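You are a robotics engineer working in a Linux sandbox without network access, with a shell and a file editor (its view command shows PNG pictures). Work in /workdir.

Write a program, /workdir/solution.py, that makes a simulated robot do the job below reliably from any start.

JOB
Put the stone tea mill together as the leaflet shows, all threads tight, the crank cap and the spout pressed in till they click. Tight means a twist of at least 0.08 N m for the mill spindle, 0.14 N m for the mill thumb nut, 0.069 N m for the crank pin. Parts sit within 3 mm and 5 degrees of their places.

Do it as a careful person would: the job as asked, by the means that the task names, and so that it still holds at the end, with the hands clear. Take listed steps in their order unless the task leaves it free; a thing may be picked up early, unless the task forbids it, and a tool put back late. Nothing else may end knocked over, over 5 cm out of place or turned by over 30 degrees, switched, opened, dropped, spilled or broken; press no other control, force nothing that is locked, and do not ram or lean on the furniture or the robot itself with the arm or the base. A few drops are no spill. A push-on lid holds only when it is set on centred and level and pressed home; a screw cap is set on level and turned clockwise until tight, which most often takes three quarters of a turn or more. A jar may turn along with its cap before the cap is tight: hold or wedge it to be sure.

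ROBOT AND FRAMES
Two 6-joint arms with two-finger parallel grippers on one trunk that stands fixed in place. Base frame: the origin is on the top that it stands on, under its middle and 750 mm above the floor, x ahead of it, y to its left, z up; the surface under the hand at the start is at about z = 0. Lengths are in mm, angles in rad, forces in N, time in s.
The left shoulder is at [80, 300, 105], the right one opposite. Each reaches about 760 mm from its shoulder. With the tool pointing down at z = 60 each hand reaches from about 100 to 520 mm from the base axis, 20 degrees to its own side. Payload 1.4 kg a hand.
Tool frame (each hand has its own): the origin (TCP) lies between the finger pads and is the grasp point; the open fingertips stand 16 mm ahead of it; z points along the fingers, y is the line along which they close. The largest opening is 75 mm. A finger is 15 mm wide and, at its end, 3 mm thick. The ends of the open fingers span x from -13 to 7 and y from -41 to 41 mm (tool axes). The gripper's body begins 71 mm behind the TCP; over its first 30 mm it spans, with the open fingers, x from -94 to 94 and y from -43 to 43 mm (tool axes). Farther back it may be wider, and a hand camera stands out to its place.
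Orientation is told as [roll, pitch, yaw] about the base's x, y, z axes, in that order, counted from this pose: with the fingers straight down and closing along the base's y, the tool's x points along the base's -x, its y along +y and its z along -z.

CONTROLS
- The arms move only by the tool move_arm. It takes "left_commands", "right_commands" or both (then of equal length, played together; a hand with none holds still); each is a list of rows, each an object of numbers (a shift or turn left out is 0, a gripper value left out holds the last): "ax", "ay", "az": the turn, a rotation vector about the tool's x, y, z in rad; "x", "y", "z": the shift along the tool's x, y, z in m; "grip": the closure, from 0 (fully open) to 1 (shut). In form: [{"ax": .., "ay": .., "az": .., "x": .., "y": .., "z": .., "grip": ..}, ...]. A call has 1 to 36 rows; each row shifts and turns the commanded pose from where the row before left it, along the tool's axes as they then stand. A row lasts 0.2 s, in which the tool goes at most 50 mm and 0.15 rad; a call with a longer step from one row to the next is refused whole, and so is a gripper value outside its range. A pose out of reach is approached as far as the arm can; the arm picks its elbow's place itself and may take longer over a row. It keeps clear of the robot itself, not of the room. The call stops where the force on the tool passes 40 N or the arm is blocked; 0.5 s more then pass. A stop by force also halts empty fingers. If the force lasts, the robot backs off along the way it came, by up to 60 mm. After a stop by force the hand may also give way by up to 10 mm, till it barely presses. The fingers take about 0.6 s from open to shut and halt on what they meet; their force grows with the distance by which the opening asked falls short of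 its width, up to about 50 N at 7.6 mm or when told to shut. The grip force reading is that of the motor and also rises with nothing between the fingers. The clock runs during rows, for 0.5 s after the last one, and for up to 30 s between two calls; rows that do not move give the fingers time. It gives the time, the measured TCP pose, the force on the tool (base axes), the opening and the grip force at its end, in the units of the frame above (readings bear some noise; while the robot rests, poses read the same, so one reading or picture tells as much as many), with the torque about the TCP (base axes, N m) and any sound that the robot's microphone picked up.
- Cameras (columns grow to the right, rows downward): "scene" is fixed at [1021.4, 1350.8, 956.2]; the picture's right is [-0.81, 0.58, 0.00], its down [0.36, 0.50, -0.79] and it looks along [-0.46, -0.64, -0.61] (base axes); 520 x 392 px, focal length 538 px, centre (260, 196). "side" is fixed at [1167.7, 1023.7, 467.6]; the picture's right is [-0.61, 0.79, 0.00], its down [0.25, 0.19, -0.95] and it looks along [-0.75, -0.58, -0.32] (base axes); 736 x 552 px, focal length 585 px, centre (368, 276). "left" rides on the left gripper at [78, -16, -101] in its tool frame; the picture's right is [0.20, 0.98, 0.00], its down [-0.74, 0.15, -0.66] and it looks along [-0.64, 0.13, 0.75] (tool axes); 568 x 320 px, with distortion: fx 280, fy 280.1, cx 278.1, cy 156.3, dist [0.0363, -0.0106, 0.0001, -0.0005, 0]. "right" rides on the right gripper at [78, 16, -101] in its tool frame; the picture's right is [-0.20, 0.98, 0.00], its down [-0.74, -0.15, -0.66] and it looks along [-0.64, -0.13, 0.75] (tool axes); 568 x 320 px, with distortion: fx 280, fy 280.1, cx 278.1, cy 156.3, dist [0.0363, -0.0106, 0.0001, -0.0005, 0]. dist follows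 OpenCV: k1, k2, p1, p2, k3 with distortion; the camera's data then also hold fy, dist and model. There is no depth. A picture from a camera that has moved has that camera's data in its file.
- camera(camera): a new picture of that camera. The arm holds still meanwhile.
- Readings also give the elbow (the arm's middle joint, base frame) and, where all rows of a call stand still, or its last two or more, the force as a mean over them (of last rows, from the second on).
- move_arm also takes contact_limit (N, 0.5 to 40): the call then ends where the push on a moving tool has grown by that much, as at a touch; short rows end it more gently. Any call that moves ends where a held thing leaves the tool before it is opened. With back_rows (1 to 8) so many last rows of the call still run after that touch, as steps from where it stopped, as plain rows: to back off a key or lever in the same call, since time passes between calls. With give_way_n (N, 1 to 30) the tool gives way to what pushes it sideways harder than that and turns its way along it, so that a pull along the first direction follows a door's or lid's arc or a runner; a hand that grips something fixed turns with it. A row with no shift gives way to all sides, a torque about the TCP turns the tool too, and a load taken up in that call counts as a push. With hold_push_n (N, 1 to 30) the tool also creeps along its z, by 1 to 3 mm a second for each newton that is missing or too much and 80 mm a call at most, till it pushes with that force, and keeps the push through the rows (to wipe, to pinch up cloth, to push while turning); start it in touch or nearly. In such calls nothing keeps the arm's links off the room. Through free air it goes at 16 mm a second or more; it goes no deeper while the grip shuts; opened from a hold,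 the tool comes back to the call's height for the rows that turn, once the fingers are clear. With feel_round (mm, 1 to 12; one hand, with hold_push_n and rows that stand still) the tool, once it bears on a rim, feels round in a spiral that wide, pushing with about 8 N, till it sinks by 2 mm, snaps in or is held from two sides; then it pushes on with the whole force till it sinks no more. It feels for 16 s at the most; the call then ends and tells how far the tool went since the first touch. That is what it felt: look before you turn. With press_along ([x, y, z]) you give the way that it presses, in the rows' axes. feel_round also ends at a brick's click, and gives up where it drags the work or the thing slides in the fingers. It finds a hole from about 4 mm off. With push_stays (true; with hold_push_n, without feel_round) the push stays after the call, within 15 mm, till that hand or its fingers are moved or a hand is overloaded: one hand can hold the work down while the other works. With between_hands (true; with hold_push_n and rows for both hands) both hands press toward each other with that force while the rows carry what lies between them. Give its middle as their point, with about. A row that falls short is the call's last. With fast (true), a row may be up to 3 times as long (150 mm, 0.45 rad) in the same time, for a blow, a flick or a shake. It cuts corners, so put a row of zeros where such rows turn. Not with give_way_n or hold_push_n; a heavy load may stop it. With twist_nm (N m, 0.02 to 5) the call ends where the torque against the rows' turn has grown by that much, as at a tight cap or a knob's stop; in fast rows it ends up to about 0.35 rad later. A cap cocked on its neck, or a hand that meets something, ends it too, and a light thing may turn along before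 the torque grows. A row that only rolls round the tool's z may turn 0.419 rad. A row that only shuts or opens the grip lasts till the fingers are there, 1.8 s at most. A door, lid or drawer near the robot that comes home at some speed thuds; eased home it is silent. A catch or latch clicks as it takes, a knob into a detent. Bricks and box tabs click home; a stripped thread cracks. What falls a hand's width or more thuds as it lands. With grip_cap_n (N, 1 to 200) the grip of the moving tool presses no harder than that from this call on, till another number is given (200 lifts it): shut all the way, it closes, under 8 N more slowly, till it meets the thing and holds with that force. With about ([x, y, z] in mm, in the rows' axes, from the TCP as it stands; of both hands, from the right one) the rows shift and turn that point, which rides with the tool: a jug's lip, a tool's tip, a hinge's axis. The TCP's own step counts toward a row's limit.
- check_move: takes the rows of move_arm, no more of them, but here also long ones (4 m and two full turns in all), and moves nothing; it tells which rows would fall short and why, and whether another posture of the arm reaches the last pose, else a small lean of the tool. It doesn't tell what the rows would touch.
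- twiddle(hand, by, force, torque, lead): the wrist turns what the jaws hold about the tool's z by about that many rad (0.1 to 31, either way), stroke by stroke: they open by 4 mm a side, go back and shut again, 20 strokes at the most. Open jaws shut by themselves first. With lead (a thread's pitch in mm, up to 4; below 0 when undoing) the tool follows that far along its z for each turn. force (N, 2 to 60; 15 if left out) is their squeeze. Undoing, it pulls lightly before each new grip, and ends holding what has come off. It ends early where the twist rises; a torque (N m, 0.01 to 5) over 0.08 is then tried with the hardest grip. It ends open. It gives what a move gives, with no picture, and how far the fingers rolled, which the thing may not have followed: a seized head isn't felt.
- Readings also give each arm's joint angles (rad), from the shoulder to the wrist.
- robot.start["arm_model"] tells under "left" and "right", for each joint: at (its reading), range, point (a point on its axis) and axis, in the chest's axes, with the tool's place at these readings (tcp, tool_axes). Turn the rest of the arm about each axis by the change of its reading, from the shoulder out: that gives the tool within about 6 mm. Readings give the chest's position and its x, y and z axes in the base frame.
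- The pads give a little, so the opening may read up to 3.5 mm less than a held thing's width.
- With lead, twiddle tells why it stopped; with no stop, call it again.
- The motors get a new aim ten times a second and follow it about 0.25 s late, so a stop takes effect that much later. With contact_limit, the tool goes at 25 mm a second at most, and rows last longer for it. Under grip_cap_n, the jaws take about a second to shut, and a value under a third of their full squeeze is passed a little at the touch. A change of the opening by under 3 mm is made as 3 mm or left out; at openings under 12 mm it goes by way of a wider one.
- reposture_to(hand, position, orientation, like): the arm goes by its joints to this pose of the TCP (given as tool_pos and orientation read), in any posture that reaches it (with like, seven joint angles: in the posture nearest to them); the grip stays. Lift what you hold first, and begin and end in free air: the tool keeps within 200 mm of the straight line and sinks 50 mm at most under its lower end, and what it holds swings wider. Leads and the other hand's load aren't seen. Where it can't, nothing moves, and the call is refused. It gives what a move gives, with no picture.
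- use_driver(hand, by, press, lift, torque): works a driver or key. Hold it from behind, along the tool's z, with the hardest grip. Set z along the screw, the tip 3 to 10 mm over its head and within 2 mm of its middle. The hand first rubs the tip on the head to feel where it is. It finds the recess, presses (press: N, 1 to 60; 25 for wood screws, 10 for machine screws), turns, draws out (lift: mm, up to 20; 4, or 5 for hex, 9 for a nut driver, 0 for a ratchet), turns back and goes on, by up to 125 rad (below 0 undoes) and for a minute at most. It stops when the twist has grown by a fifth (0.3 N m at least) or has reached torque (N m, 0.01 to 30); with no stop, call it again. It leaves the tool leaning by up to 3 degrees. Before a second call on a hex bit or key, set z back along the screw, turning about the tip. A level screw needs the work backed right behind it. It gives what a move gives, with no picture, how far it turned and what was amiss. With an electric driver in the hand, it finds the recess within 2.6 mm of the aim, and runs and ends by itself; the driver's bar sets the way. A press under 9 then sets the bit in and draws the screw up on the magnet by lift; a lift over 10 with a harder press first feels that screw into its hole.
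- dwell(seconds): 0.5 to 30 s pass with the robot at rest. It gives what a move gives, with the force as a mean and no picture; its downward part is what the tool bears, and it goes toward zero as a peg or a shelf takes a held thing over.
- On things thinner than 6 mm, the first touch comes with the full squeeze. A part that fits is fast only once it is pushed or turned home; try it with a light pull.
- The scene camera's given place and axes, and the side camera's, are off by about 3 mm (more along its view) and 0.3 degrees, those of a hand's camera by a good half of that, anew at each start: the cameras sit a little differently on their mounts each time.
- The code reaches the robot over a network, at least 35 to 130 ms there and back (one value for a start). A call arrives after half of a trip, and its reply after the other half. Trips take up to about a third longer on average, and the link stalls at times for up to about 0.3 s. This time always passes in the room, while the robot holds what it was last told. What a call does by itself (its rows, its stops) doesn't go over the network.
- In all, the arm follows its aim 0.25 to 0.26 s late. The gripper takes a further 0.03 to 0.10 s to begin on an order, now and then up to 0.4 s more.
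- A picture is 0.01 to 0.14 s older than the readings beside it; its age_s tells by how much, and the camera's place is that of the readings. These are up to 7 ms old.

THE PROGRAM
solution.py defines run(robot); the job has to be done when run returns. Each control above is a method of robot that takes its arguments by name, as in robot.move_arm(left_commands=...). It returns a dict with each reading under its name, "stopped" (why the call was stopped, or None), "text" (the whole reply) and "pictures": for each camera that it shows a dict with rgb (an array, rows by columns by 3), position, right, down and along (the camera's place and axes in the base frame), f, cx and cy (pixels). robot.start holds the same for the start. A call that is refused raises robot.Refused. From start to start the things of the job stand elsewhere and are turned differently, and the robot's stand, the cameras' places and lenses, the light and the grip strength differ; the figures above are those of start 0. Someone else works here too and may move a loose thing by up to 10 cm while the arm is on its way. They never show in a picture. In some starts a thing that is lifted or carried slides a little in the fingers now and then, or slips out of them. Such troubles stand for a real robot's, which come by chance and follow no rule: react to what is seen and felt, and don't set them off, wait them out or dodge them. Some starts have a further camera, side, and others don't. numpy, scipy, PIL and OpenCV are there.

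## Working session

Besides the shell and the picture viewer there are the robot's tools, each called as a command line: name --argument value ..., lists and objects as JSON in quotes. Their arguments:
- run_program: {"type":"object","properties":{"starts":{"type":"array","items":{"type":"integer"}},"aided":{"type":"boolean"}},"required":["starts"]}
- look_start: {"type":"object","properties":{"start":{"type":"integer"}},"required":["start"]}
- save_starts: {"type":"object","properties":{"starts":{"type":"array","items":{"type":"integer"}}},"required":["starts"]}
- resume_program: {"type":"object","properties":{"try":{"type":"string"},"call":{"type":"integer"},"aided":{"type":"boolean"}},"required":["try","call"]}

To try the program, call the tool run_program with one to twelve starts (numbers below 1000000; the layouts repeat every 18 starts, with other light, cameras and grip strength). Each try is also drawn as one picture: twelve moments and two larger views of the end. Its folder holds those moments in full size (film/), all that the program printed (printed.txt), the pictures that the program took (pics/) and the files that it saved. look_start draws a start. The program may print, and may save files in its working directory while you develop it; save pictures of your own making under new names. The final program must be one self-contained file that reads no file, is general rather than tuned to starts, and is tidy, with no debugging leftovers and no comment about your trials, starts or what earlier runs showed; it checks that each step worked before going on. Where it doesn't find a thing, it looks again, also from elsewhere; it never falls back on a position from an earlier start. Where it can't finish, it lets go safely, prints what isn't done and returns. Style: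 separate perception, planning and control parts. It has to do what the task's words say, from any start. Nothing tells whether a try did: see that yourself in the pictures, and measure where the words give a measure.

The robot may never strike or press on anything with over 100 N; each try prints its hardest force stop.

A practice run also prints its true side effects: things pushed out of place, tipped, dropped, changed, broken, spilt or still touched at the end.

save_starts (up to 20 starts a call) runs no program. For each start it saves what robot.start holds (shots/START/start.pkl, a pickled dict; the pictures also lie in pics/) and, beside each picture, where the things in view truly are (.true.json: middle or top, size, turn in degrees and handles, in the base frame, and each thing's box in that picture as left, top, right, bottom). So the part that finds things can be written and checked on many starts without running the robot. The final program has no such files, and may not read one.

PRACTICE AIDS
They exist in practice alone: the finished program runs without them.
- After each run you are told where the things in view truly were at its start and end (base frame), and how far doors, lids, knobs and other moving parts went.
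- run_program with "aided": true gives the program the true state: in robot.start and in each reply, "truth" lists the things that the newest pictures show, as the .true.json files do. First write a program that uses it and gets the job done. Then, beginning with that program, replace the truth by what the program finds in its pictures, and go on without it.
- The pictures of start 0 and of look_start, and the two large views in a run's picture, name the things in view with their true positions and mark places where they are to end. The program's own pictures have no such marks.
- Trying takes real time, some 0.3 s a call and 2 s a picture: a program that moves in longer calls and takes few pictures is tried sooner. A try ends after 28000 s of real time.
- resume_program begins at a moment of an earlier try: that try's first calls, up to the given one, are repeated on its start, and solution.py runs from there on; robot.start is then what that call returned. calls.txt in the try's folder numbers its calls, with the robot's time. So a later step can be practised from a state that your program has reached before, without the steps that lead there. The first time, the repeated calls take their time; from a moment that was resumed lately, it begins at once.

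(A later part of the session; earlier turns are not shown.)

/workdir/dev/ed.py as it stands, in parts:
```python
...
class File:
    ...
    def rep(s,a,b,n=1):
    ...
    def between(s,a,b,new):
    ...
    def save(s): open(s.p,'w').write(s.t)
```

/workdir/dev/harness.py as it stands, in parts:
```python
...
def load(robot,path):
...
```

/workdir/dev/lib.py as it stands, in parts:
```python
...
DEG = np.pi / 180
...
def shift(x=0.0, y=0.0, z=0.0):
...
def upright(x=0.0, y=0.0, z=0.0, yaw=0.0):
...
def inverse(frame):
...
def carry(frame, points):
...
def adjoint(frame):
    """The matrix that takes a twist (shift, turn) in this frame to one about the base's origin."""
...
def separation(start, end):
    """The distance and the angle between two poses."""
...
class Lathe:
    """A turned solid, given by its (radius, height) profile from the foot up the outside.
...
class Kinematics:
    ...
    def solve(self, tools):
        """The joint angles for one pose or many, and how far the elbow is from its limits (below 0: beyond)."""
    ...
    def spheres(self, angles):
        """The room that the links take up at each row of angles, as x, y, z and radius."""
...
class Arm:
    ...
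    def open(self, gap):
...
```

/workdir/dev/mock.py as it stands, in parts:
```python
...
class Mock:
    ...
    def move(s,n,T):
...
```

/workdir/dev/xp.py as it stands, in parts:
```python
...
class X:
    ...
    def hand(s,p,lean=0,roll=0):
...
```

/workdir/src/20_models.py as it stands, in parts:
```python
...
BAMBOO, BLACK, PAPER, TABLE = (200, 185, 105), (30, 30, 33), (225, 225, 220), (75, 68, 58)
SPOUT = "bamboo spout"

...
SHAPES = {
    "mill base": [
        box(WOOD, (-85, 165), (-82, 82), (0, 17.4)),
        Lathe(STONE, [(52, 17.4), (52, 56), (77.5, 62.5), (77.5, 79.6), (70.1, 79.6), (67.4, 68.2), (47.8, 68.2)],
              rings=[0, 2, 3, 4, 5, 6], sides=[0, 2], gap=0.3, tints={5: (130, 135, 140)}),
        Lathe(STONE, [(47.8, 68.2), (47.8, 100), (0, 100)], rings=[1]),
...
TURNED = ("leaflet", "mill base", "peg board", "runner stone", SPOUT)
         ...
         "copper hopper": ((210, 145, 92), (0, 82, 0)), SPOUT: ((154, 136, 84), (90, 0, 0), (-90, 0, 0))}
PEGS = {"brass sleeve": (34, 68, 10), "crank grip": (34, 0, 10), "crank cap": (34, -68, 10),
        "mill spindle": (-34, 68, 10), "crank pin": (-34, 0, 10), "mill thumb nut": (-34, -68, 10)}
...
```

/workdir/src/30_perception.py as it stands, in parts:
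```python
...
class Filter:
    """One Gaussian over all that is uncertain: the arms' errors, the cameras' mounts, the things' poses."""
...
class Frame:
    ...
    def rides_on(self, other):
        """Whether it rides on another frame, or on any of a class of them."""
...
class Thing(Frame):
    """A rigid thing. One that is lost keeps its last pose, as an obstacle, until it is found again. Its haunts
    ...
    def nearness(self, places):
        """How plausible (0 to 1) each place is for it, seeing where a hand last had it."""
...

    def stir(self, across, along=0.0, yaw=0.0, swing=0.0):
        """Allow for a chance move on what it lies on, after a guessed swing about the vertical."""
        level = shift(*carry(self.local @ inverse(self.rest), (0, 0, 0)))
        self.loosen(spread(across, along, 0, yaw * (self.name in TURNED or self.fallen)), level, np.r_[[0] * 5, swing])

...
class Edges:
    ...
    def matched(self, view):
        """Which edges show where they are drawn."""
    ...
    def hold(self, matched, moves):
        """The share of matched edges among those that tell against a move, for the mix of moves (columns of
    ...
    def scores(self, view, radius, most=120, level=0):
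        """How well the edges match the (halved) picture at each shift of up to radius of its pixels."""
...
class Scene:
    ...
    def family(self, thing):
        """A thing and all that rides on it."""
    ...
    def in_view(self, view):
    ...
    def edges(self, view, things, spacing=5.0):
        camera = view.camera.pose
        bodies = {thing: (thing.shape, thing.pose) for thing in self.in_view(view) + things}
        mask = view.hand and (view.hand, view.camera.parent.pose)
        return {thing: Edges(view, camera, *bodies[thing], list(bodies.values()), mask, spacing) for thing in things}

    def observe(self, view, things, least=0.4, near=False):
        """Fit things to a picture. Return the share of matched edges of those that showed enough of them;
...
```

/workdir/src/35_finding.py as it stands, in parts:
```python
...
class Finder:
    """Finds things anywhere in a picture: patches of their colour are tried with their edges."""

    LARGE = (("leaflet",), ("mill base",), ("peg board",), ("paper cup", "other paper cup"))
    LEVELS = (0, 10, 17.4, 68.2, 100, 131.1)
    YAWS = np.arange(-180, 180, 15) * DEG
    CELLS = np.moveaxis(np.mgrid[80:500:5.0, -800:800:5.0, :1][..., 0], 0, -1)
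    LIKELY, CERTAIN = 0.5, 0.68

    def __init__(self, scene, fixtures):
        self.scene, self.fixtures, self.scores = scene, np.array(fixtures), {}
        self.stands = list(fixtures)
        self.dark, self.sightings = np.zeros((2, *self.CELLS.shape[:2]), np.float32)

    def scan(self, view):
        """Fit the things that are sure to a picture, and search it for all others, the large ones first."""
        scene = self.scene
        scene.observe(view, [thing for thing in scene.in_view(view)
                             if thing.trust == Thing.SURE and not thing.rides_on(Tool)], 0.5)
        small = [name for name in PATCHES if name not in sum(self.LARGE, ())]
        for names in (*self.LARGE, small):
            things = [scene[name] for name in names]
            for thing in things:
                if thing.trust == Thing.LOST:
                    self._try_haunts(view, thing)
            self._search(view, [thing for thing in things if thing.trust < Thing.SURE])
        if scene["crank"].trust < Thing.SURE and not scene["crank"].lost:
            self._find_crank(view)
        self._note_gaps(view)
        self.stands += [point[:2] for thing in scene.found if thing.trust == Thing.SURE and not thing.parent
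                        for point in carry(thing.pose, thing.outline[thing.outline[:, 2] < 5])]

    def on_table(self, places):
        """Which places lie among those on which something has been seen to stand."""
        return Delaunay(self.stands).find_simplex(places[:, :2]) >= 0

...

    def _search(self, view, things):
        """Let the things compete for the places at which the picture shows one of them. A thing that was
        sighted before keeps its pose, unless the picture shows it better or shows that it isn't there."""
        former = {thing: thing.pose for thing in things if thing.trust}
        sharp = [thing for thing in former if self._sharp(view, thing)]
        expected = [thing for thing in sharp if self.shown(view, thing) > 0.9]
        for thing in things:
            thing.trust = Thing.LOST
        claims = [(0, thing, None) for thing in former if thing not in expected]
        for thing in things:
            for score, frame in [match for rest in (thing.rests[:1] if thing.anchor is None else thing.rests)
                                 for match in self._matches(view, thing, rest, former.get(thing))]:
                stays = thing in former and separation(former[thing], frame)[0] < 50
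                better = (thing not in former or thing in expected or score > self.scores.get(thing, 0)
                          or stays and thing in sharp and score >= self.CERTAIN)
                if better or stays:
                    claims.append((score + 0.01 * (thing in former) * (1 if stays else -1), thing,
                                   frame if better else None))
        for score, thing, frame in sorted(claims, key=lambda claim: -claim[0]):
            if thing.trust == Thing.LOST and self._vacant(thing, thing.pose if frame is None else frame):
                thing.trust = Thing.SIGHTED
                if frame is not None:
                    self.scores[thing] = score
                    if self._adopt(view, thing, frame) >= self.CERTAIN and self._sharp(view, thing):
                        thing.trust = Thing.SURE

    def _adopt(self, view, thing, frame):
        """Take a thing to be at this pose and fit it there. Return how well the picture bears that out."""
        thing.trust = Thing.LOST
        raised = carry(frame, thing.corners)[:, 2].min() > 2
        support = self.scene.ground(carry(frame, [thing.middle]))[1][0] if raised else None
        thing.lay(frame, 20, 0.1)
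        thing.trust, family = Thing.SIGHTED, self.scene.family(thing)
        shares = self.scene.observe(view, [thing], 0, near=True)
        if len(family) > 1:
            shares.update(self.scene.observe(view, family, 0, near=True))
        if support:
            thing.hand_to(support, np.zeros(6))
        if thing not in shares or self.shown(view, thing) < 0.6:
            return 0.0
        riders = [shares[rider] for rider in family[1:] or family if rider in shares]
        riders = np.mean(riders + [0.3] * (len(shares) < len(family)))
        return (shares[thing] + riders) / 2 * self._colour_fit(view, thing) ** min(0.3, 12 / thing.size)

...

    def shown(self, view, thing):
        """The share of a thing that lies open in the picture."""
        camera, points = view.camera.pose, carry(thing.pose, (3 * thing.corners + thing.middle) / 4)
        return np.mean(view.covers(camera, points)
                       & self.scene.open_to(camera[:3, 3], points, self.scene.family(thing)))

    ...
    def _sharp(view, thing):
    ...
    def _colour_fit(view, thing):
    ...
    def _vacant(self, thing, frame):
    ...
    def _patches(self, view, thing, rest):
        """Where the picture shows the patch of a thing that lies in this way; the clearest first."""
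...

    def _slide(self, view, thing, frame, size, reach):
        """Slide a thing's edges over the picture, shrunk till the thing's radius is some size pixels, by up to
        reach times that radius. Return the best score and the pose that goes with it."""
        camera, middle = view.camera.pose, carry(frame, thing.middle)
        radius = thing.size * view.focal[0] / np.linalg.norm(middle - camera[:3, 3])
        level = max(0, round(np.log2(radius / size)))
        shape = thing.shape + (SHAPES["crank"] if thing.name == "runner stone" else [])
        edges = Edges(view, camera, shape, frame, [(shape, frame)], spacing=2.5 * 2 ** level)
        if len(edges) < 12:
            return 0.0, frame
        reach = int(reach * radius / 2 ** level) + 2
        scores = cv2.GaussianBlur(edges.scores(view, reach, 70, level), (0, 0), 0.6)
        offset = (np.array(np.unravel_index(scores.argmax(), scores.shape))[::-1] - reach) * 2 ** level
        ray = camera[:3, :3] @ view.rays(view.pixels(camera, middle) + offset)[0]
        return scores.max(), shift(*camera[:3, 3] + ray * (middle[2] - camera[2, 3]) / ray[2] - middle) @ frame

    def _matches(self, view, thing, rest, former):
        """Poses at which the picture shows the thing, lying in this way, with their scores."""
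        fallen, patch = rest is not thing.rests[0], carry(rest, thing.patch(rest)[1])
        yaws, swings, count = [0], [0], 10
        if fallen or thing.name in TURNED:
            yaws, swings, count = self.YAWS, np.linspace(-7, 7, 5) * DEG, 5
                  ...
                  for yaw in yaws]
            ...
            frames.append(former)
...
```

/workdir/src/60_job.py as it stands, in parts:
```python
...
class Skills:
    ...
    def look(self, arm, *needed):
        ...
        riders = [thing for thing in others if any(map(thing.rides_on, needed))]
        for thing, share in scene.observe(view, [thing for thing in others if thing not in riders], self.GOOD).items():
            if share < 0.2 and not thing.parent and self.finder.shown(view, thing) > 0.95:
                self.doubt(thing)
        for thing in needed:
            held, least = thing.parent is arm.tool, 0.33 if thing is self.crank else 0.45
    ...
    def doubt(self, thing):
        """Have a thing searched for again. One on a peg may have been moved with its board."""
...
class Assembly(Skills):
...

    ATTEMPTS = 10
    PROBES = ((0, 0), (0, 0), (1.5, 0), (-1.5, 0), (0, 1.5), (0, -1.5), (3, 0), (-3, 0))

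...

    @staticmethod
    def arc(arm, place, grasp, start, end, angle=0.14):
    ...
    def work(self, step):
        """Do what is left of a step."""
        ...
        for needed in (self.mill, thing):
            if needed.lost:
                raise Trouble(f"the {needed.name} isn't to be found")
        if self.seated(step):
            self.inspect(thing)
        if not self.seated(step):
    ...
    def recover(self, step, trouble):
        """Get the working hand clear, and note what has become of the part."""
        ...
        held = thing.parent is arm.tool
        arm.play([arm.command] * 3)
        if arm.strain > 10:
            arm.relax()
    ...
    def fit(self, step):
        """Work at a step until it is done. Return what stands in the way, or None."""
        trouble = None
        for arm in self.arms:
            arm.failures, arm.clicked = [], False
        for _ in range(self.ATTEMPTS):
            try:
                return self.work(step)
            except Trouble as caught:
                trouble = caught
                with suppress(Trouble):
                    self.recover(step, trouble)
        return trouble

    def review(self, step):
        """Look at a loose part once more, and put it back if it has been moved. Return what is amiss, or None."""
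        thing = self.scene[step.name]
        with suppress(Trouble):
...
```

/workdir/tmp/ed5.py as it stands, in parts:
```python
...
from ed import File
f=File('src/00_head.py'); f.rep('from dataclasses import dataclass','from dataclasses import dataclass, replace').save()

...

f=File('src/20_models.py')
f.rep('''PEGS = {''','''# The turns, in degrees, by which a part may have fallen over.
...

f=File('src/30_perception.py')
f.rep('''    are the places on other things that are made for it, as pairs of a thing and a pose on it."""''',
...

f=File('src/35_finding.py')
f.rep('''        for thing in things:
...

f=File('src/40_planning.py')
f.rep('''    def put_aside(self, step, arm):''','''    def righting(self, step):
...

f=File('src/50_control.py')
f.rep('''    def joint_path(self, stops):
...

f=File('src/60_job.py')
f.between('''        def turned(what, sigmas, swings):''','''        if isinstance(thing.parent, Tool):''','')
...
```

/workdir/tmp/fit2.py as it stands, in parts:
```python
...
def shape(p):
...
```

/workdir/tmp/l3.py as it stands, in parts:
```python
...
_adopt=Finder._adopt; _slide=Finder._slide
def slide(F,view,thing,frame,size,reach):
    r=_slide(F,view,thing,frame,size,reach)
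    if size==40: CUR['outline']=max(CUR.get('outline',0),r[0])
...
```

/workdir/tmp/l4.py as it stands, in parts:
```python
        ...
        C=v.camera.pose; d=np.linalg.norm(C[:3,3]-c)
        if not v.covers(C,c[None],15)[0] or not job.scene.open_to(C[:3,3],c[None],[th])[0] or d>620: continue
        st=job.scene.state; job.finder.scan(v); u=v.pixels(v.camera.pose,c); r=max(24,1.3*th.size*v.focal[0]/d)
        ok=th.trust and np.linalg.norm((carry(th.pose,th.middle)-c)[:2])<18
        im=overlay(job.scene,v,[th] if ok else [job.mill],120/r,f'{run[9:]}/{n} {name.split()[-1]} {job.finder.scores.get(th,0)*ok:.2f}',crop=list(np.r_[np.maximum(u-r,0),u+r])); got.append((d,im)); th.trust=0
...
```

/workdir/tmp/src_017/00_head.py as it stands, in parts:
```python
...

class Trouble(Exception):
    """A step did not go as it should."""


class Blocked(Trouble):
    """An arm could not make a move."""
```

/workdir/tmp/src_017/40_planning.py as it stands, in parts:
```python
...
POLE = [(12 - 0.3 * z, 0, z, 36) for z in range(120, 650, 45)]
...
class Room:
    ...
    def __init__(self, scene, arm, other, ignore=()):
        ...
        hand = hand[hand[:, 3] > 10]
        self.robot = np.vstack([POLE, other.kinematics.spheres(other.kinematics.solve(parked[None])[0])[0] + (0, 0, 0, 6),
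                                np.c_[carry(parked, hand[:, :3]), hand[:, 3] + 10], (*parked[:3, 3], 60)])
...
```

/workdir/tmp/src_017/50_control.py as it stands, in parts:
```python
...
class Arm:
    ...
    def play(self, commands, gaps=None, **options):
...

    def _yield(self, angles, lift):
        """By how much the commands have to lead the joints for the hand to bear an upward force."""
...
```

```bash
cd /workdir && python3 - <<'P'
import pickle,numpy as np
R=[r for r in pickle.load(open('tmp/l3_first.pkl','rb')) if 'powder' in r['name']]
best={}
for r in R:
    k=(r['run'],r['n'],r['name'],r['true'])
    if k not in best or r['fit']>best[k]['fit']: best[k]=r
S=lambda r:'fit%.2f out%.2f sh%.2f n%d col%.2f score%.2f'%(r['fit'],r['outline'],r['share'],r['pts'],r['col'],r['fit']+.4*(r['outline']-.7)) if r else '-'
for true,other in(('powder bowl','powder sieve'),('powder sieve','powder bowl')):
  print(true)
  for k,r in sorted(best.items(),key=lambda x:(x[0][0],x[0][1])):
    if k[2]==true and k[3]:
        o=[q for q in R if q['run']==k[0] and q['n']==k[1] and q['name']==other and np.linalg.norm((q['c']-r['c'])[:2])<45]
        o=max(o,key=lambda q:q['fit'],default=None)
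        if o: print(k[0][9:],k[1],'sc%.2f'%r['scale'],S(r),'  | other',S(o))
P
```

```text
powder bowl
50 3 sc0.34 fit0.65 out0.82 sh0.69 n74 col0.84 score0.70   | other fit0.67 out0.81 sh0.80 n45 col0.74 score0.71
50 12 sc0.54 fit0.87 out0.84 sh0.86 n106 col0.94 score0.92   | other fit0.40 out0.90 sh0.44 n59 col0.71 score0.48
51 3 sc0.57 fit0.85 out0.88 sh0.86 n125 col0.94 score0.92   | other fit0.88 out0.91 sh0.98 n64 col0.74 score0.97
52 9 sc0.50 fit0.84 out0.94 sh0.85 n85 col0.93 score0.94   | other fit0.56 out0.88 sh0.67 n36 col0.66 score0.64
53 3 sc0.35 fit0.70 out0.78 sh0.71 n77 col0.95 score0.74   | other fit0.66 out0.78 sh0.82 n49 col0.84 score0.69
53 9 sc0.56 fit0.76 out0.90 sh0.77 n117 col0.96 score0.84   | other fit0.41 out0.88 sh0.44 n61 col0.85 score0.48
54 3 sc0.33 fit0.69 out0.82 sh0.69 n70 col0.96 score0.74   | other fit0.69 out0.82 sh0.78 n45 col0.80 score0.73
54 9 sc0.55 fit0.93 out0.83 sh0.92 n110 col0.99 score0.98   | other fit0.55 out0.88 sh0.59 n59 col0.79 score0.62
55 3 sc0.43 fit0.75 out0.78 sh0.79 n92 col0.91 score0.78   | other fit0.68 out0.80 sh0.86 n57 col0.60 score0.72
57 3 sc0.49 fit0.84 out0.82 sh0.89 n102 col0.78 score0.88   | other fit0.82 out0.89 sh0.90 n62 col0.77 score0.89
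58 3 sc0.37 fit0.60 out0.78 sh0.64 n80 col0.82 score0.63   | other fit0.51 out0.81 sh0.57 n51 col0.80 score0.56
58 9 sc0.57 fit0.79 out0.83 sh0.81 n113 col0.91 score0.84   | other fit0.78 out0.93 sh0.79 n63 col0.88 score0.87
59 3 sc0.37 fit0.80 out0.84 sh0.88 n81 col0.81 score0.85   | other fit0.82 out0.86 sh0.84 n57 col0.97 score0.88
59 9 sc0.62 fit0.92 out0.95 sh1.00 n102 col0.78 score1.02   | other fit0.45 out0.95 sh0.53 n77 col0.83 score0.56
0 9 sc0.54 fit0.85 out0.83 sh0.87 n112 col0.92 score0.91   | other fit0.53 out0.92 sh0.61 n59 col0.61 score0.61
1 3 sc0.38 fit0.80 out0.82 sh0.81 n86 col0.93 score0.84   | other fit0.62 out0.87 sh0.72 n54 col0.73 score0.69
16 3 sc0.40 fit0.80 out0.81 sh0.83 n90 col0.90 score0.84   | other fit0.65 out0.82 sh0.75 n57 col0.65 score0.70
16 9 sc0.54 fit0.87 out0.87 sh0.90 n111 col0.87 score0.93   | other fit0.61 out0.86 sh0.68 n60 col0.75 score0.67
2 3 sc0.36 fit0.54 out0.59 sh0.53 n78 col0.82 score0.50   | other fit0.63 out0.73 sh0.68 n50 col0.79 score0.65
2 14 sc0.62 fit0.85 out0.94 sh0.86 n121 col0.94 score0.94   | other fit0.72 out0.93 sh0.75 n68 col0.89 score0.81
4 3 sc0.35 fit0.60 out0.76 sh0.62 n78 col0.93 score0.62   | other fit0.70 out0.80 sh0.72 n50 col0.85 score0.74
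4 12 sc0.55 fit0.69 out0.87 sh0.73 n106 col0.85 score0.76   | other fit0.36 out0.93 sh0.37 n59 col0.91 score0.45
5 3 sc0.36 fit0.76 out0.81 sh0.77 n81 col0.97 score0.80   | other fit0.75 out0.82 sh0.83 n52 col0.71 score0.79
5 9 sc0.66 fit0.94 out0.93 sh0.97 n122 col0.90 score1.03   | other fit0.60 out0.92 sh0.67 n76 col0.69 score0.69
powder sieve
48 6 sc0.61 fit0.95 out0.97 sh0.97 n65 col0.95 score1.06   | other fit0.49 out0.56 sh0.54 n117 col0.81 score0.43
49 3 sc0.33 fit0.66 out0.70 sh0.70 n44 col0.90 score0.66   | other fit0.55 out0.56 sh0.53 n75 col0.85 score0.49
49 12 sc0.53 fit0.68 out0.83 sh0.74 n57 col0.89 score0.73   | other fit0.45 out0.70 sh0.48 n113 col0.93 score0.45
50 3 sc0.33 fit0.66 out0.84 sh0.70 n46 col0.84 score0.71   | other fit0.40 out0.66 sh0.47 n72 col0.63 score0.39
50 12 sc0.57 fit0.96 out0.94 sh0.98 n65 col0.90 score1.05   | other fit0.51 out0.78 sh0.58 n108 col0.71 score0.54
52 3 sc0.39 fit0.78 out0.84 sh0.84 n58 col0.88 score0.84   | other fit0.47 out0.61 sh0.49 n91 col0.69 score0.44
52 9 sc0.46 fit0.66 out0.78 sh0.67 n57 col0.95 score0.69   | other fit0.36 out0.63 sh0.39 n100 col0.80 score0.34
53 3 sc0.37 fit0.62 out0.75 sh0.64 n53 col0.91 score0.65   | other fit0.49 out0.67 sh0.54 n81 col0.62 score0.48
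54 3 sc0.33 fit0.78 out0.86 sh0.77 n44 col0.95 score0.85   | other fit0.44 out0.67 sh0.47 n72 col0.65 score0.43
54 9 sc0.57 fit0.98 out0.92 sh0.98 n63 col0.99 score1.07   | other fit0.52 out0.74 sh0.61 n113 col0.78 score0.54
55 3 sc0.46 fit0.71 out0.89 sh0.72 n61 col0.93 score0.78   | other fit0.55 out0.60 sh0.58 n99 col0.85 score0.51
55 9 sc0.54 fit0.93 out0.97 sh0.95 n43 col0.92 score1.04   | other fit0.47 out0.68 sh0.53 n90 col0.81 score0.46
56 12 sc0.54 fit0.97 out0.94 sh0.98 n59 col0.96 score1.07   | other fit0.48 out0.57 sh0.53 n119 col0.79 score0.42
58 9 sc0.58 fit0.93 out0.91 sh0.98 n46 col0.85 score1.02   | other fit0.44 out0.70 sh0.48 n85 col0.70 score0.44
59 3 sc0.36 fit0.72 out0.87 sh0.74 n54 col0.84 score0.79   | other fit0.35 out0.69 sh0.47 n80 col0.47 score0.35
59 9 sc0.59 fit0.87 out0.97 sh0.96 n68 col0.72 score0.98   | other fit0.38 out0.76 sh0.52 n110 col0.47 score0.40
0 3 sc0.33 fit0.59 out0.86 sh0.58 n45 col0.95 score0.66   | other fit0.43 out0.66 sh0.38 n74 col0.87 score0.41
0 9 sc0.57 fit0.98 out0.93 sh1.00 n65 col0.92 score1.07   | other fit0.47 out0.77 sh0.49 n115 col0.82 score0.50
1 3 sc0.39 fit0.68 out0.81 sh0.69 n58 col0.94 score0.72   | other fit0.47 out0.63 sh0.53 n88 col0.73 score0.44
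12 3 sc0.54 fit0.96 out0.90 sh1.00 n61 col0.88 score1.04   | other fit0.58 out0.58 sh0.66 n119 col0.67 score0.53
16 3 sc0.42 fit0.82 out0.85 sh0.84 n57 col0.93 score0.88   | other fit0.54 out0.63 sh0.56 n94 col0.82 score0.51
16 9 sc0.47 fit0.65 out0.82 sh0.63 n63 col0.92 score0.70   | other fit0.36 out0.52 sh0.39 n102 col0.64 score0.29
2 14 sc0.51 fit0.95 out0.93 sh0.98 n56 col0.94 score1.04   | other fit0.43 out0.61 sh0.52 n111 col0.60 score0.40
4 3 sc0.35 fit0.54 out0.82 sh0.62 n48 col0.88 score0.59   | other fit0.40 out0.62 sh0.43 n69 col0.59 score0.36
4 12 sc0.57 fit0.90 out0.96 sh0.94 n70 col0.85 score1.00   | other fit0.56 out0.73 sh0.65 n96 col0.59 score0.58
5 3 sc0.34 fit0.70 out0.84 sh0.73 n51 col0.98 score0.76   | other fit0.42 out0.69 sh0.44 n79 col0.79 score0.42
5 9 sc0.66 fit0.93 out0.97 sh0.95 n76 col0.95 score1.04   | other fit0.67 out0.70 sh0.73 n111 col0.78 score0.67
7 3 sc0.37 fit0.77 out0.83 sh0.80 n46 col0.88 score0.83   | other fit0.59 out0.62 sh0.64 n76 col0.81 score0.56
7 6 sc0.62 fit0.93 out0.97 sh0.97 n72 col0.85 score1.03   | other fit0.43 out0.79 sh0.52 n122 col0.83 score0.47
```

```bash
cd /workdir && python3 - <<'P'
import sys; sys.path.insert(0,'dev')
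from ed import File
f=File('src/20_models.py')
f.rep('''PEGS = {''','''# Lying steel mirrors the table on its flanks. What shows of it is a narrower, bright band.
GLINTS = {"mill spindle": [Lathe(GLINT, [(4.9, 0), (4.9, 45), (2.6, 45), (2.6, 59.3), (0, 59.3)], rings=[0, 1, 3],
                                 tints={0: GLINT, 1: (125, 128, 135), 2: (125, 128, 135), 3: (125, 128, 135)})],
          "crank pin": [Lathe(GLINT, [(6.2, 0), (6.2, 12.3), (4, 12.3), (4, 56.1), (2.4, 56.1), (2.4, 65.1), (0, 65.1)],
                              rings=[0, 5], tints=dict.fromkeys(range(6), GLINT))]}
PEGS = {''')
f.rep('''SPOUT = "bamboo spout"''','''GLINT = (235, 238, 242)
SPOUT = "bamboo spout"''')
f.save()
f=File('src/30_perception.py')
f.rep('''    def stir(self, across''','''    def looks(self, rest):
        """The shape that it shows when it lies in this way."""
        return self.shape if rest is self.rests[0] else GLINTS.get(self.name, self.shape)

    def stir(self, across''')
f.rep("bodies = {thing: (thing.shape, thing.pose) for thing in self.in_view(view) + things}","bodies = {thing: (thing.looks(thing.rest), thing.pose) for thing in self.in_view(view) + things}")
f.save()
f=File('src/35_finding.py')
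f.rep('''    LIKELY, CERTAIN = 0.5, 0.68
''','''    LIKELY, CERTAIN, CERTAIN_IF_LARGE = 0.5, 0.68, 0.8
    LOOK_ALIKES = {"powder sieve": 0.16}  # its rim fits the bowl's, too
''')
f.rep('''        scene.observe(view, [thing for thing in scene.in_view(view)
                             if thing.trust == Thing.SURE and not thing.rides_on(Tool)], 0.5)
''','''        sure = [thing for thing in scene.in_view(view) if thing.trust == Thing.SURE and not thing.rides_on(Tool)]
        for thing in self.missed(view, scene.observe(view, sure, 0.5)):
            thing.trust = Thing.SIGHTED
''')
f.rep('''    def on_table(self, places):''','''    def missed(self, view, shares):
        """Of the things on the table that were fitted to a picture, those that it should show but doesn't."""
        return [thing for thing, share in shares.items()
                if share < 0.2 and not thing.parent and self.shown(view, thing) > 0.95]

    def on_table(self, places):''')
f.between('    def _search(self, view, things):','    def _adopt(','''    def _search(self, view, things):
        """Let the things compete for the places at which the picture shows one of them. A thing that was
        sighted before keeps its pose, unless the picture shows it better or shows that it isn't there."""
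        former = {thing: thing.pose for thing in things if thing.trust}
        expected = [thing for thing in former if self._sharp(view, thing) and self.shown(view, thing) > 0.9]
        for thing in things:
            thing.trust = Thing.LOST
        claims = [(0, thing, None, False) for thing in former if thing not in expected]
        for thing in things:
            for rest in thing.rests[:1] if thing.anchor is None else thing.rests:
                for score, frame, certain in self._matches(view, thing, rest, former.get(thing)):
                    stays = thing in former and separation(former[thing], frame)[0] < 50
                    better = (thing not in former or thing in expected or score > self.scores.get(thing, 0)
                              or stays and certain)
                    if better or stays:
                        claims.append((score + 0.01 * (thing in former) * (1 if stays else -1), thing,
                                       frame if better else None, better and certain))
        for score, thing, frame, certain in sorted(claims, key=lambda claim: -claim[0]):
            if thing.trust == Thing.LOST and self._vacant(thing, thing.pose if frame is None else frame):
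                if frame is not None:
                    self.scores[thing] = score
                    self._adopt(view, thing, frame)
                thing.trust = Thing.SURE if certain else Thing.SIGHTED

''')
f.between('        riders = [shares[rider] for rider in family[1:] or family','    def shown(','''        own = min(shares[thing], self._hold(view, thing) + 0.25)
        riders = [shares[rider] for rider in family[1:] if rider in shares] + [0.3] * (len(shares) < len(family))
        return (own + np.mean(riders or own)) / 2 * self._colour_fit(view, thing) ** min(0.3, 12 / thing.size)

    def _hold(self, view, thing):
        """How firmly the matched edges pin a thing down, against the slide or turn that they resist least."""
        edges = self.scene.edges(view, [thing])[thing]
        moves = adjoint(shift(*carry(thing.pose, thing.middle))) * (1, 1, 1, 1, 1, 2 / thing.size)
        round_ = isinstance(thing.shape[0], Lathe) and not thing.fallen
        return edges.hold(edges.matched(view), moves[:, (0, 1) if round_ else (0, 1, 5)]) if len(edges) else 0.0

''')
f.rep('''    def _slide(self, view, thing, frame, size, reach):''','''    def _slide(self, view, thing, rest, frame, size, reach):''')
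f.rep('''shape = thing.shape + (SHAPES''','''shape = thing.looks(rest) + (SHAPES''')
f.between('''        """Poses at which the picture shows the thing, lying''',None,'''        """Poses at which the picture shows the thing, lying in this way, each with a score and with whether
        it is beyond doubt."""
        fallen, patch = rest is not thing.rests[0], carry(rest, thing.patch(rest)[1])
        yaws, swings, count = [0], [0], 10
        if fallen or thing.name in TURNED:
            yaws, swings, count = self.YAWS, np.linspace(-7, 7, 5) * DEG, 5
        frames = [upright(*place, yaw) @ shift(*-patch) @ rest
                  for place in self._patches(view, thing, rest)[:count] for yaw in yaws]
        if former is not None and former[2, :3] @ rest[2, :3] > 0.8:
            frames.append(former)
        slide, before, matches = partial(self._slide, view, thing, rest), self.scene.state, []
        rough = sorted((slide(frame, 16, 0.6) for frame in frames), key=lambda match: -match[0])
        for frame in itertools.islice((frame for score, frame in rough if score and self._vacant(thing, frame)), 4):
            outline, frame = max((slide(frame @ inverse(rest) @ upright(yaw=swing) @ rest, 40, 0.1)
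                                  for swing in swings), key=lambda match: match[0])
            fit = self._adopt(view, thing, frame) - 0.25 * (1 - thing.nearness(frame[:3, 3]))
            fit -= 0.4 * max(0.5 - outline, 0)
            if fit >= self.LIKELY:
                score = fit + 0.4 * (max(outline, 0.5) - 0.7) - 0.07 * fallen - self.LOOK_ALIKES.get(thing.name, 0)
                certain = fit >= (self.CERTAIN_IF_LARGE if thing.size > 100 else self.CERTAIN)
                matches.append((score, frame, certain and self._sharp(view, thing)))
            self.scene.state = before
        return matches
''')
f.save()
f=File('src/60_job.py')
f.between('''        for thing, share in scene.observe(view, [thing for thing in others if thing not in riders]''','''        for thing in needed:''','''        shares = scene.observe(view, [thing for thing in others if thing not in riders], self.GOOD)
        for thing in self.finder.missed(view, shares):
            self.doubt(thing)
''')
f.rep('''            if needed.lost:
                raise''','''            if needed.lost:
                for other in [other for other in self.scene.found if not other.parent]:
                    self.doubt(other)
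                raise''')
f.save()
P
./build.sh; python3 -c "
import sys; sys.path.insert(0,'dev')
from dv import *
print({n:round(Thing(Filter(),n,s).size) for n,s in SHAPES.items()})"; awk '/^ *34[0-9] /,/^ *38[0-9] /' runs/017_start2/log.txt | cut -c1-230 | head -70
```

```text
{'mill base': 159, 'peg board': 116, 'mill spindle': 30, 'brass sleeve': 23, 'runner stone': 53, 'crank': 29, 'mill thumb nut': 15, 'crank pin': 34, 'crank grip': 25, 'crank cap': 12, 'copper hopper': 39, 'hopper lid': 31, 'powder bowl': 34, 'powder sieve': 30, 'bamboo spout': 35, 'paper cup': 87, 'leaflet': 259, 'other paper cup': 87}
 340  796.7 l look_out.travel      n11 p(229,506,265) lag(-0.5,-0.9,1.0) F(1,-2,-1) Tz0.01 g74.9/0  
 341        scan base!1.00(253,-92) board!0.94(192,87) sleeve?0.50(224,748) stone!0.81(168,-349) hopper?0.56(457,-172) lid!1.03(349,-464) bowl!0.96(16,136) sieve!1.02(252,199) spout!0.77(54,-123) cup!0.77(148,402) leaflet!0.77(682
 343  802.8 l look_out.travel      n14 p(339,222,341) lag(-2.6,-0.3,-2.6) F(-2,-0,-3) Tz0.05 g74.9/0  
 344        scan base!1.00(253,-92) board!0.94(192,87) sleeve?0.50(223,748) stone!0.81(168,-349) hopper?0.56(457,-172) lid!1.03(349,-464) bowl!0.96(16,136) sieve!1.02(252,199) spout!0.77(54,-123) cup!0.77(148,402) leaflet!0.77(682
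 346  810.3 l look_out.travel      n19 p(26,-10,329) lag(-3.1,3.0,2.0) F(2,-0,1) Tz-0.02 g74.9/0  
 347        scan base!1.00(253,-92) board!0.94(192,87) sleeve?0.50(224,748) stone!0.81(168,-349) hopper?0.56(457,-172) lid!1.03(349,-464) bowl!0.96(16,136) sieve!1.02(252,199) spout!0.77(54,-123) cup!0.77(148,402) leaflet!0.77(682
TRUTH copper hopper ([437.0, -179.0, 29.0], [60.0, 60.0, 50.0], -100.0) est (433.0,-179.9,28.9) tilt 82 yaw -162 trust 1
 349  822.9 l park.travel          n20 p(331,399,332) lag(-0.7,-0.6,1.6) F(-0,-2,-1) Tz0.03 g74.9/0  
 351  826.4 r reach_for.travel     n13 p(367,-203,87) lag(2.2,-1.7,1.6) F(2,1,2) Tz-0.04 g74.5/0  
 352        look reach_for.look   cam(0.1,0.3,0.5) base=0.62 
 352        need hopper=0.49 guesses 1 moved (0.5,0.1,0.0) 0.3deg
 353  827.8 r reach_for.go         n3  p(392,-192,55) lag(-1.7,-3.3,0.9) F(-1,-0,-0) Tz0.01 g74.5/0  
 354        need hopper=0.53 guesses 1 moved (-0.0,0.5,-0.0) 0.1deg
 355  829.0 r reach_for.go         n2  p(409,-186,39) lag(-2.2,-3.4,-0.5) F(-2,-2,-1) Tz0.07 g74.5/0  
 356  829.9 r reach_for.go         n1  p(412,-185,35) lag(-2.6,-3.0,-1.8) F(-0,-0,-1) Tz-0.02 g74.5/0  
 357  830.6 r settle.slide         n1  p(414,-185,37) lag(-1.5,-2.4,-1.1) F(-0,-1,-0) Tz0.04 g74.5/0  
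 358  832.0 r pick.close           n1  p(414,-185,38) lag(-0.9,-2.6,-0.3) F(-0,-0,0) Tz-0.01 g59.3/23  
 359  833.6 r pick.lift            n5  p(410,-186,45) lag(-5.4,-3.4,-8.8) F(0,1,-2) Tz0.04 g59.3/23  
 360        need hopper=0.43 guesses 32 moved (0.0,0.0,0.0) 0.0deg
 362  838.0 r put_down.travel      n23 p(435,-269,112) lag(3.3,81.7,40.7) F(-2,-1,-2) Tz0.03 g41.0/0 stopped in row 8 (right hand): the held thing left the tool; the commanded pose is now the measured one 
TROUBLE copper hopper | the right arm stopped in row 8 (right hand): the held thing left the tool; the commanded pose is now the measu | call 362 in stand_up.put_down.travel
SAVED t362 call 362 t 838.0
 363  839.2 r recover              n3  p(434,-269,112) lag(-0.5,0.9,0.0) F(-1,-2,-1) Tz0.01 g11.0/0  
 364  840.8 r recover.lift         n5  p(434,-270,122) lag(-0.9,-0.3,-4.8) F(-0,-0,-1) Tz-0.01 g0.0/11  
TRUTH copper hopper ([457.0, -243.0, 25.0], [60.0, 60.0, 50.0], -132.0) est (449.4,-268.0,106.7) tilt 57 yaw -147 trust 2
 366  847.2 r reach_for.travel     n7  p(397,-257,180) lag(-0.0,0.3,-0.5) F(2,2,1) Tz-0.04 g74.9/0  
 367        need hopper=0.23 guesses 32 moved (0.0,0.0,0.0) 0.0deg
TROUBLE copper hopper | the copper hopper has slipped | call 367 in stand_up.pick.reach_for.look
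SAVED t367 call 367 t 847.2
 368  850.8 r recover              n3  p(397,-256,181) lag(-0.0,0.8,-0.1) F(0,-0,-1) Tz-0.05 g74.9/0  
 369  852.4 r recover.lift         n5  p(397,-257,193) lag(-0.2,0.3,-2.3) F(0,1,-0) Tz-0.01 g74.9/0  
TRUTH copper hopper ([457.0, -243.0, 25.0], [60.0, 60.0, 50.0], -132.0) est (412.2,-254.7,177.7) tilt 57 yaw -147 trust 2
 371  859.5 r reach_for.travel     n8  p(361,-244,250) lag(1.2,0.5,-2.4) F(0,1,-1) Tz0.03 g74.9/0  
 372        look reach_for.look   cam(-0.3,0.5,-0.3) base=0.96 
 372        need hopper=0.22 guesses 32 moved (0.0,0.0,0.0) 0.0deg
TROUBLE copper hopper | the copper hopper has slipped | call 372 in stand_up.pick.reach_for.look
SAVED t372 call 372 t 859.5
 373  863.0 r recover              n3  p(361,-243,249) lag(1.2,0.5,-2.3) F(-0,-2,-1) Tz0.00 g74.9/0  
 374  864.5 r recover.lift         n5  p(361,-243,266) lag(0.8,0.3,-0.6) F(0,0,-2) Tz-0.01 g74.9/0  
TRUTH copper hopper ([457.0, -243.0, 25.0], [60.0, 60.0, 50.0], -132.0) est (375.9,-240.8,250.4) tilt 57 yaw -146 trust 2
TROUBLE copper hopper | no arm can stand the copper hopper up | call 374 in stand_up.righting
SAVED t374 call 374 t 864.5
 375  870.0 r recover              n3  p(361,-243,266) lag(0.9,0.4,-0.4) F(-0,0,-1) Tz0.01 g74.9/0  
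 376  871.6 r recover.lift         n5  p(360,-244,281) lag(-0.0,-0.6,-0.4) F(-1,-0,-1) Tz-0.03 g74.9/0  
 378  876.9 r put_down.travel      n22 p(402,-116,78) lag(0.5,0.6,1.8) F(0,0,1) Tz0.00 g74.9/0  
 379        look put_down.look    cam(-1.2,1.3,-0.0) base=0.71 
 379        need hopper=0.01 guesses 22 moved (0.0,0.0,0.0) 0.0deg
 381  883.5 r park.travel          n22 p(334,-399,327) lag(1.6,1.2,-2.6) F(-0,0,0) Tz0.02 g74.9/0  
```

```bash
cd /workdir && grep -n -E "CHECK|TROUBLE|plan |NO WAY|=====|moved|toppled" runs/017_start16/log.txt | cut -c1-260 | head -40; grep -c CHECK runs/017_*/log.txt; grep -h CHECK runs/017_start{0,1,2,4,5,7,12}/log.txt | cut -c1-250 | head -20
```

```text
31:===== +bowl
32:        plan transfer right cost 0.7 stop False cpu0.2
33:   CHECK right hand would fall short: row 30 (row 30: the arm would meet the other arm; short by 15.0 mm and 0.0 rad; no clear posture reaches the last pose from here; it does with the tool turned by [-0.087, 0.209, 0.105] rad about the base axes)
34:   CHECK right hand would fall short: row 30 (row 30: the arm would meet the other arm; short by 16.0 mm and 0.0 rad; no clear posture reaches the last pose from here; it does with the tool turned by [-0.087, 0.209, 0.105] rad about the base axes)
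35:   CHECK right hand would fall short: row 30 (row 30: the arm would meet the other arm; short by 15.0 mm and 0.0 rad; no clear posture reaches the last pose from here; it does with the tool turned by [-0.087, 0.209, 0.105] rad about the base axes)
36:   CHECK right hand would fall short: row 30 (row 30: the arm would meet the other arm; short by 18.0 mm and 0.0 rad; no clear posture reaches the last pose from here; it does with the tool turned by [-0.087, 0.209, 0.105] rad about the base axes)
37:   CHECK right hand would fall short: row 30 (row 30: the arm would meet the other arm; short by 16.0 mm and 0.0 rad; no clear posture reaches the last pose from here; it does with the tool turned by [-0.087, 0.209, 0.105] rad about the base axes)
38:  NO WAY right (371,-356,325) -> (156,205,90) (array([120.62,  17.87]), array([0.16, 0.86])) routes 90
39:TROUBLE powder bowl | the right arm has no clear way | call 49 in pick.reach_for.travel
42:===== cap
46:  55        need cap=0.97 guesses 0 moved (0.4,0.0,0.1) 0.0deg
49:  57        need cap=0.91 guesses 0 moved (0.2,0.0,0.1) 0.0deg
56:  63        need cap=0.72 guesses 5 moved (-0.2,-0.3,0.9) 0.7deg
59:  67        need cap=1.00 guesses 0 moved (-0.3,0.0,0.1) 0.5deg
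64:toppled crank cap (400.3,267.3,34.8)
72:  80        need cap=0.47 guesses 1 moved (-0.4,0.1,0.0) 1.3deg
75:  82        need cap=0.43 guesses 1 moved (0.0,0.0,0.0) 0.0deg
77:TROUBLE crank cap | the crank cap isn't where it was | call 82 in stand_up.pick.reach_for.look
87:  93        need cap=0.98 guesses 0 moved (-0.2,-0.6,0.1) 0.7deg
90:  95        need cap=0.56 guesses 1 moved (-0.4,0.0,0.0) 0.5deg
99: 103        need cap=0.54 guesses 20 moved (4.1,-0.5,-11.8) 1.4deg
102: 106        need cap=0.41 guesses 18 moved (0.0,0.0,0.0) 0.0deg
108: 111        need cap=0.74 guesses 1 moved (-18.0,7.7,-0.1) 0.0deg
110:===== nut
113: 114        need nut=0.60 guesses 1 moved (0.7,0.1,0.0) 0.1deg
116: 116        need nut=0.94 guesses 0 moved (-0.5,-0.2,0.0) 0.0deg
123: 122        need nut=1.00 guesses 0 moved (0.7,-1.2,0.2) 0.2deg
126: 125        need nut=0.70 guesses 13 moved (0.0,-0.1,-0.1) 0.1deg
131:toppled mill thumb nut (301.7,-290.2,38.0)
169:TROUBLE mill thumb nut | no arm can stand the mill thumb nut up | call 183 in stand_up.righting
runs/017_start0/log.txt:0
runs/017_start1/log.txt:0
runs/017_start12/log.txt:0
runs/017_start16/log.txt:5
runs/017_start2/log.txt:0
runs/017_start4/log.txt:0
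runs/017_start5/log.txt:0
runs/017_start7/log.txt:0
```

```bash
cd /workdir && python3 - <<'P'
import sys; sys.path.insert(0,'dev')
from ed import File
f=File('src/00_head.py')
f.between('class Trouble(Exception):',None,'''class Trouble(Exception):
    """A step did not go as it should. Its weight tells how much of the patience with that step it uses up."""

    weight = 1.0


class Blocked(Trouble):
    """An arm could not make a move."""

    weight = 0.6


class Missing(Trouble):
    """A thing was searched for in vain."""

    weight = 4.0
''')
f.save()
f=File('src/50_control.py')
f.rep('''    def _yield(self''','''    def pause(self):
        """Wait till the hand and its fingers have come to rest."""
        for _ in range(4):
            gap = self.gap
            self.play([self.command] * 3)
            if abs(self.gap - gap) < 1:
                break

    def _yield(self''')
f.save()
f=File('src/60_job.py')
f.rep("        arm.play([arm.command] * 3)\n        if arm.strain","        arm.pause()\n        if arm.strain")
f.rep("    ATTEMPTS = 10\n","    PATIENCE = 12\n")
f.rep('''raise Trouble(f"the {needed.name} isn't to be found")''','''raise Missing(f"the {needed.name} isn't to be found")''')
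f.between('''        trouble = None
        for arm in self.arms:''','''    def review(''','''        for arm in self.arms:
            arm.failures, arm.clicked = [], False
        patience = self.PATIENCE
        while True:
            try:
                return self.work(step)
            except Trouble as trouble:
                with suppress(Trouble):
                    self.recover(step, trouble)
                patience -= trouble.weight
                if patience <= 0:
                    return trouble

''')
f.save()
f=File('src/40_planning.py')
f.between('''        self.robot = np.vstack([POLE''','''    @staticmethod''','''        links = other.kinematics.spheres(other.kinematics.solve(parked[None])[0])[0] + (0, 0, 0, 20)
        self.robot = np.vstack([POLE, links, np.c_[carry(parked, hand[:, :3]), hand[:, 3] + 10], (*parked[:3, 3], 60)])

''')
f.save()
P
./build.sh; cat tmp/p7.py; export OMP_NUM_THREADS=1; sed -i 's/def slide(F,view,thing,frame,size,reach):/def slide(F,view,thing,rest,frame,size,reach):/; s/_slide(F,view,thing,frame,size,reach)/_slide(F,view,thing,rest,frame,size,reach)/' tmp/l3.py; (python3 tmp/s1.py 0 1 > tmp/s1_new.txt 2>&1 &); timeout 570 python3 tmp/l3.py fall
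```

```text
import sys; sys.path.insert(0,'/workdir/dev')
from dv import *
rng=np.random.default_rng(int(sys.argv[1])); N=int(sys.argv[2])
for k in map(int,sys.argv[3:]):
    job=Assembly(Fake(k)); sc=job.scene; seed(sc,shot_truth(k)); P=job.planner
    job.finder.stands+=[p[:2] for t in sc.found if not t.parent for p in carry(t.pose,t.outline[t.outline[:,2]<5])]
    out=[]; t0=time.time()
    for st in STEPS:
        th=sc[st.name]; mover=th.parent or th
        if st is BOWL:
            a=P.swing(); job.mill.loosen(np.zeros(6),job.mill.local@PIVOT,np.r_[0,0,0,0,0,a]); out.append('swing%.0f'%(a/DEG))
        costs=[]
        for n in range(N+1):
            before=sc.state
            if n:
                fam=sc.family(mover)
                while True:
                    d=rng.uniform(30,100); a=rng.uniform(0,7); T=shift(d*np.cos(a),d*np.sin(a))@mover.pose
                    pts=carry(T,mover.outline)
                    if all(o.distance(pts).min()>8 for o in sc.found if o not in fam) and min(np.hypot(*(pts[:,:2]-c).T).min() for c in((0,0),(60,300),(60,-300)))>65 and not ((abs(pts[:,0]-60)<45)&(abs(abs(pts[:,1])-300)<115)).any(): break
                mover.nominal=T
            try: t=P.transfer(st); costs.append('%.1f%s'%(t.cost,'r'*(t.stop is not None)))
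            except Trouble: costs.append('FAIL(%.0f,%.0f)'%tuple(th.pose[:2,3]))
            sc.state=before
        if any('FAIL' in c or float(c.rstrip('r'))>4 for c in costs): out.append(st.name.split()[-1]+':'+','.join(costs))
        th.put(sc[st.host],inverse(sc[st.host].pose)@P.seat(st),np.zeros(6))
    print(k,' | '.join(out),'t%.0f'%(time.time()-t0),flush=True)
017_start0 mill thumb nut  - - - ?Xl ?O - - - - - - - - - - - - ?Xl -
017_start0 crank grip  !Ol - - - ?Ol !Ol
017_start0 brass sleeve  - - - - ?O - - - - - - - - - - -
017_start1 mill spindle  !Ol ?Ol - - ?Ol - - - ?Ol - - - -
017_start2 brass sleeve  - - - - - - - - ?Ol - - - - - - -
017_start2 copper hopper  !Ol ?Ol ?Ol - ?Ol - - - - - - - !Ol !Ol - - - -
017_start4 crank pin  - - - - ?Ol - - - - - - - !Ol !Ol - - - -
017_start4 crank cap  - - - - ?Ol - - - - !Ol - - - - - - !Ol - - - !Ol -
017_start4 mill spindle  - ?Ol - - ?Xl - - - - - - - - - - -
017_start5 copper hopper  !Ol - !Ol !Ol - - - ?Ol !Ol - - - - - -
017_start5 mill spindle  - - - ?Ol ?X -
017_start7 crank grip  - - - - ?Ol - - - - - - - - - - - -
017_start7 bamboo spout  !Ol
017_start16 crank cap  !Ol ?O
017_start16 mill thumb nut  - ?Xl - ?Ol ?Ol - - - - - - - - - - -
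```

```bash
cd /workdir && sed -i 's/ok=th.trust and/ok=bool(th.trust) and/; s/if not v.covers(C,c\[None\],15)/if name.split()[-1] not in ("spindle","pin","sleeve","grip") or not v.covers(C,c[None],15)/; s/\[:2\]\]$/[:4]]/' tmp/l4.py && OMP_NUM_THREADS=1 python3 tmp/l4.py; cat tmp/s1_new.txt
```

```text
014_start36 done after 12/11 false {} END ['bowl?', 'spout?'] cpu36
014_start37 done after 9/13 false {'stone?': 1} END [] cpu32
014_start38 done after 18/17 false {'sieve?': 3, 'spout?': 6} END ['spout?', 'cup-'] cpu53
014_start39 done after 7/7 false {'sieve?': 6} END [] cpu18
014_start40 done after 8/8 false {} END [] cpu24
014_start41 done after 6/5 false {} END ['spout?'] cpu19
014_start42 done after 5/6 false {} END [] cpu25
014_start43 done after 2/3 false {} END [] cpu9
014_start44 done after 15/15 false {'sieve?': 5, 'spout?': 3, 'stone?': 3} END [] cpu30
014_start45 done after 7/8 false {} END [] cpu23
014_start46 done after 8/17 false {} END [] cpu30
```

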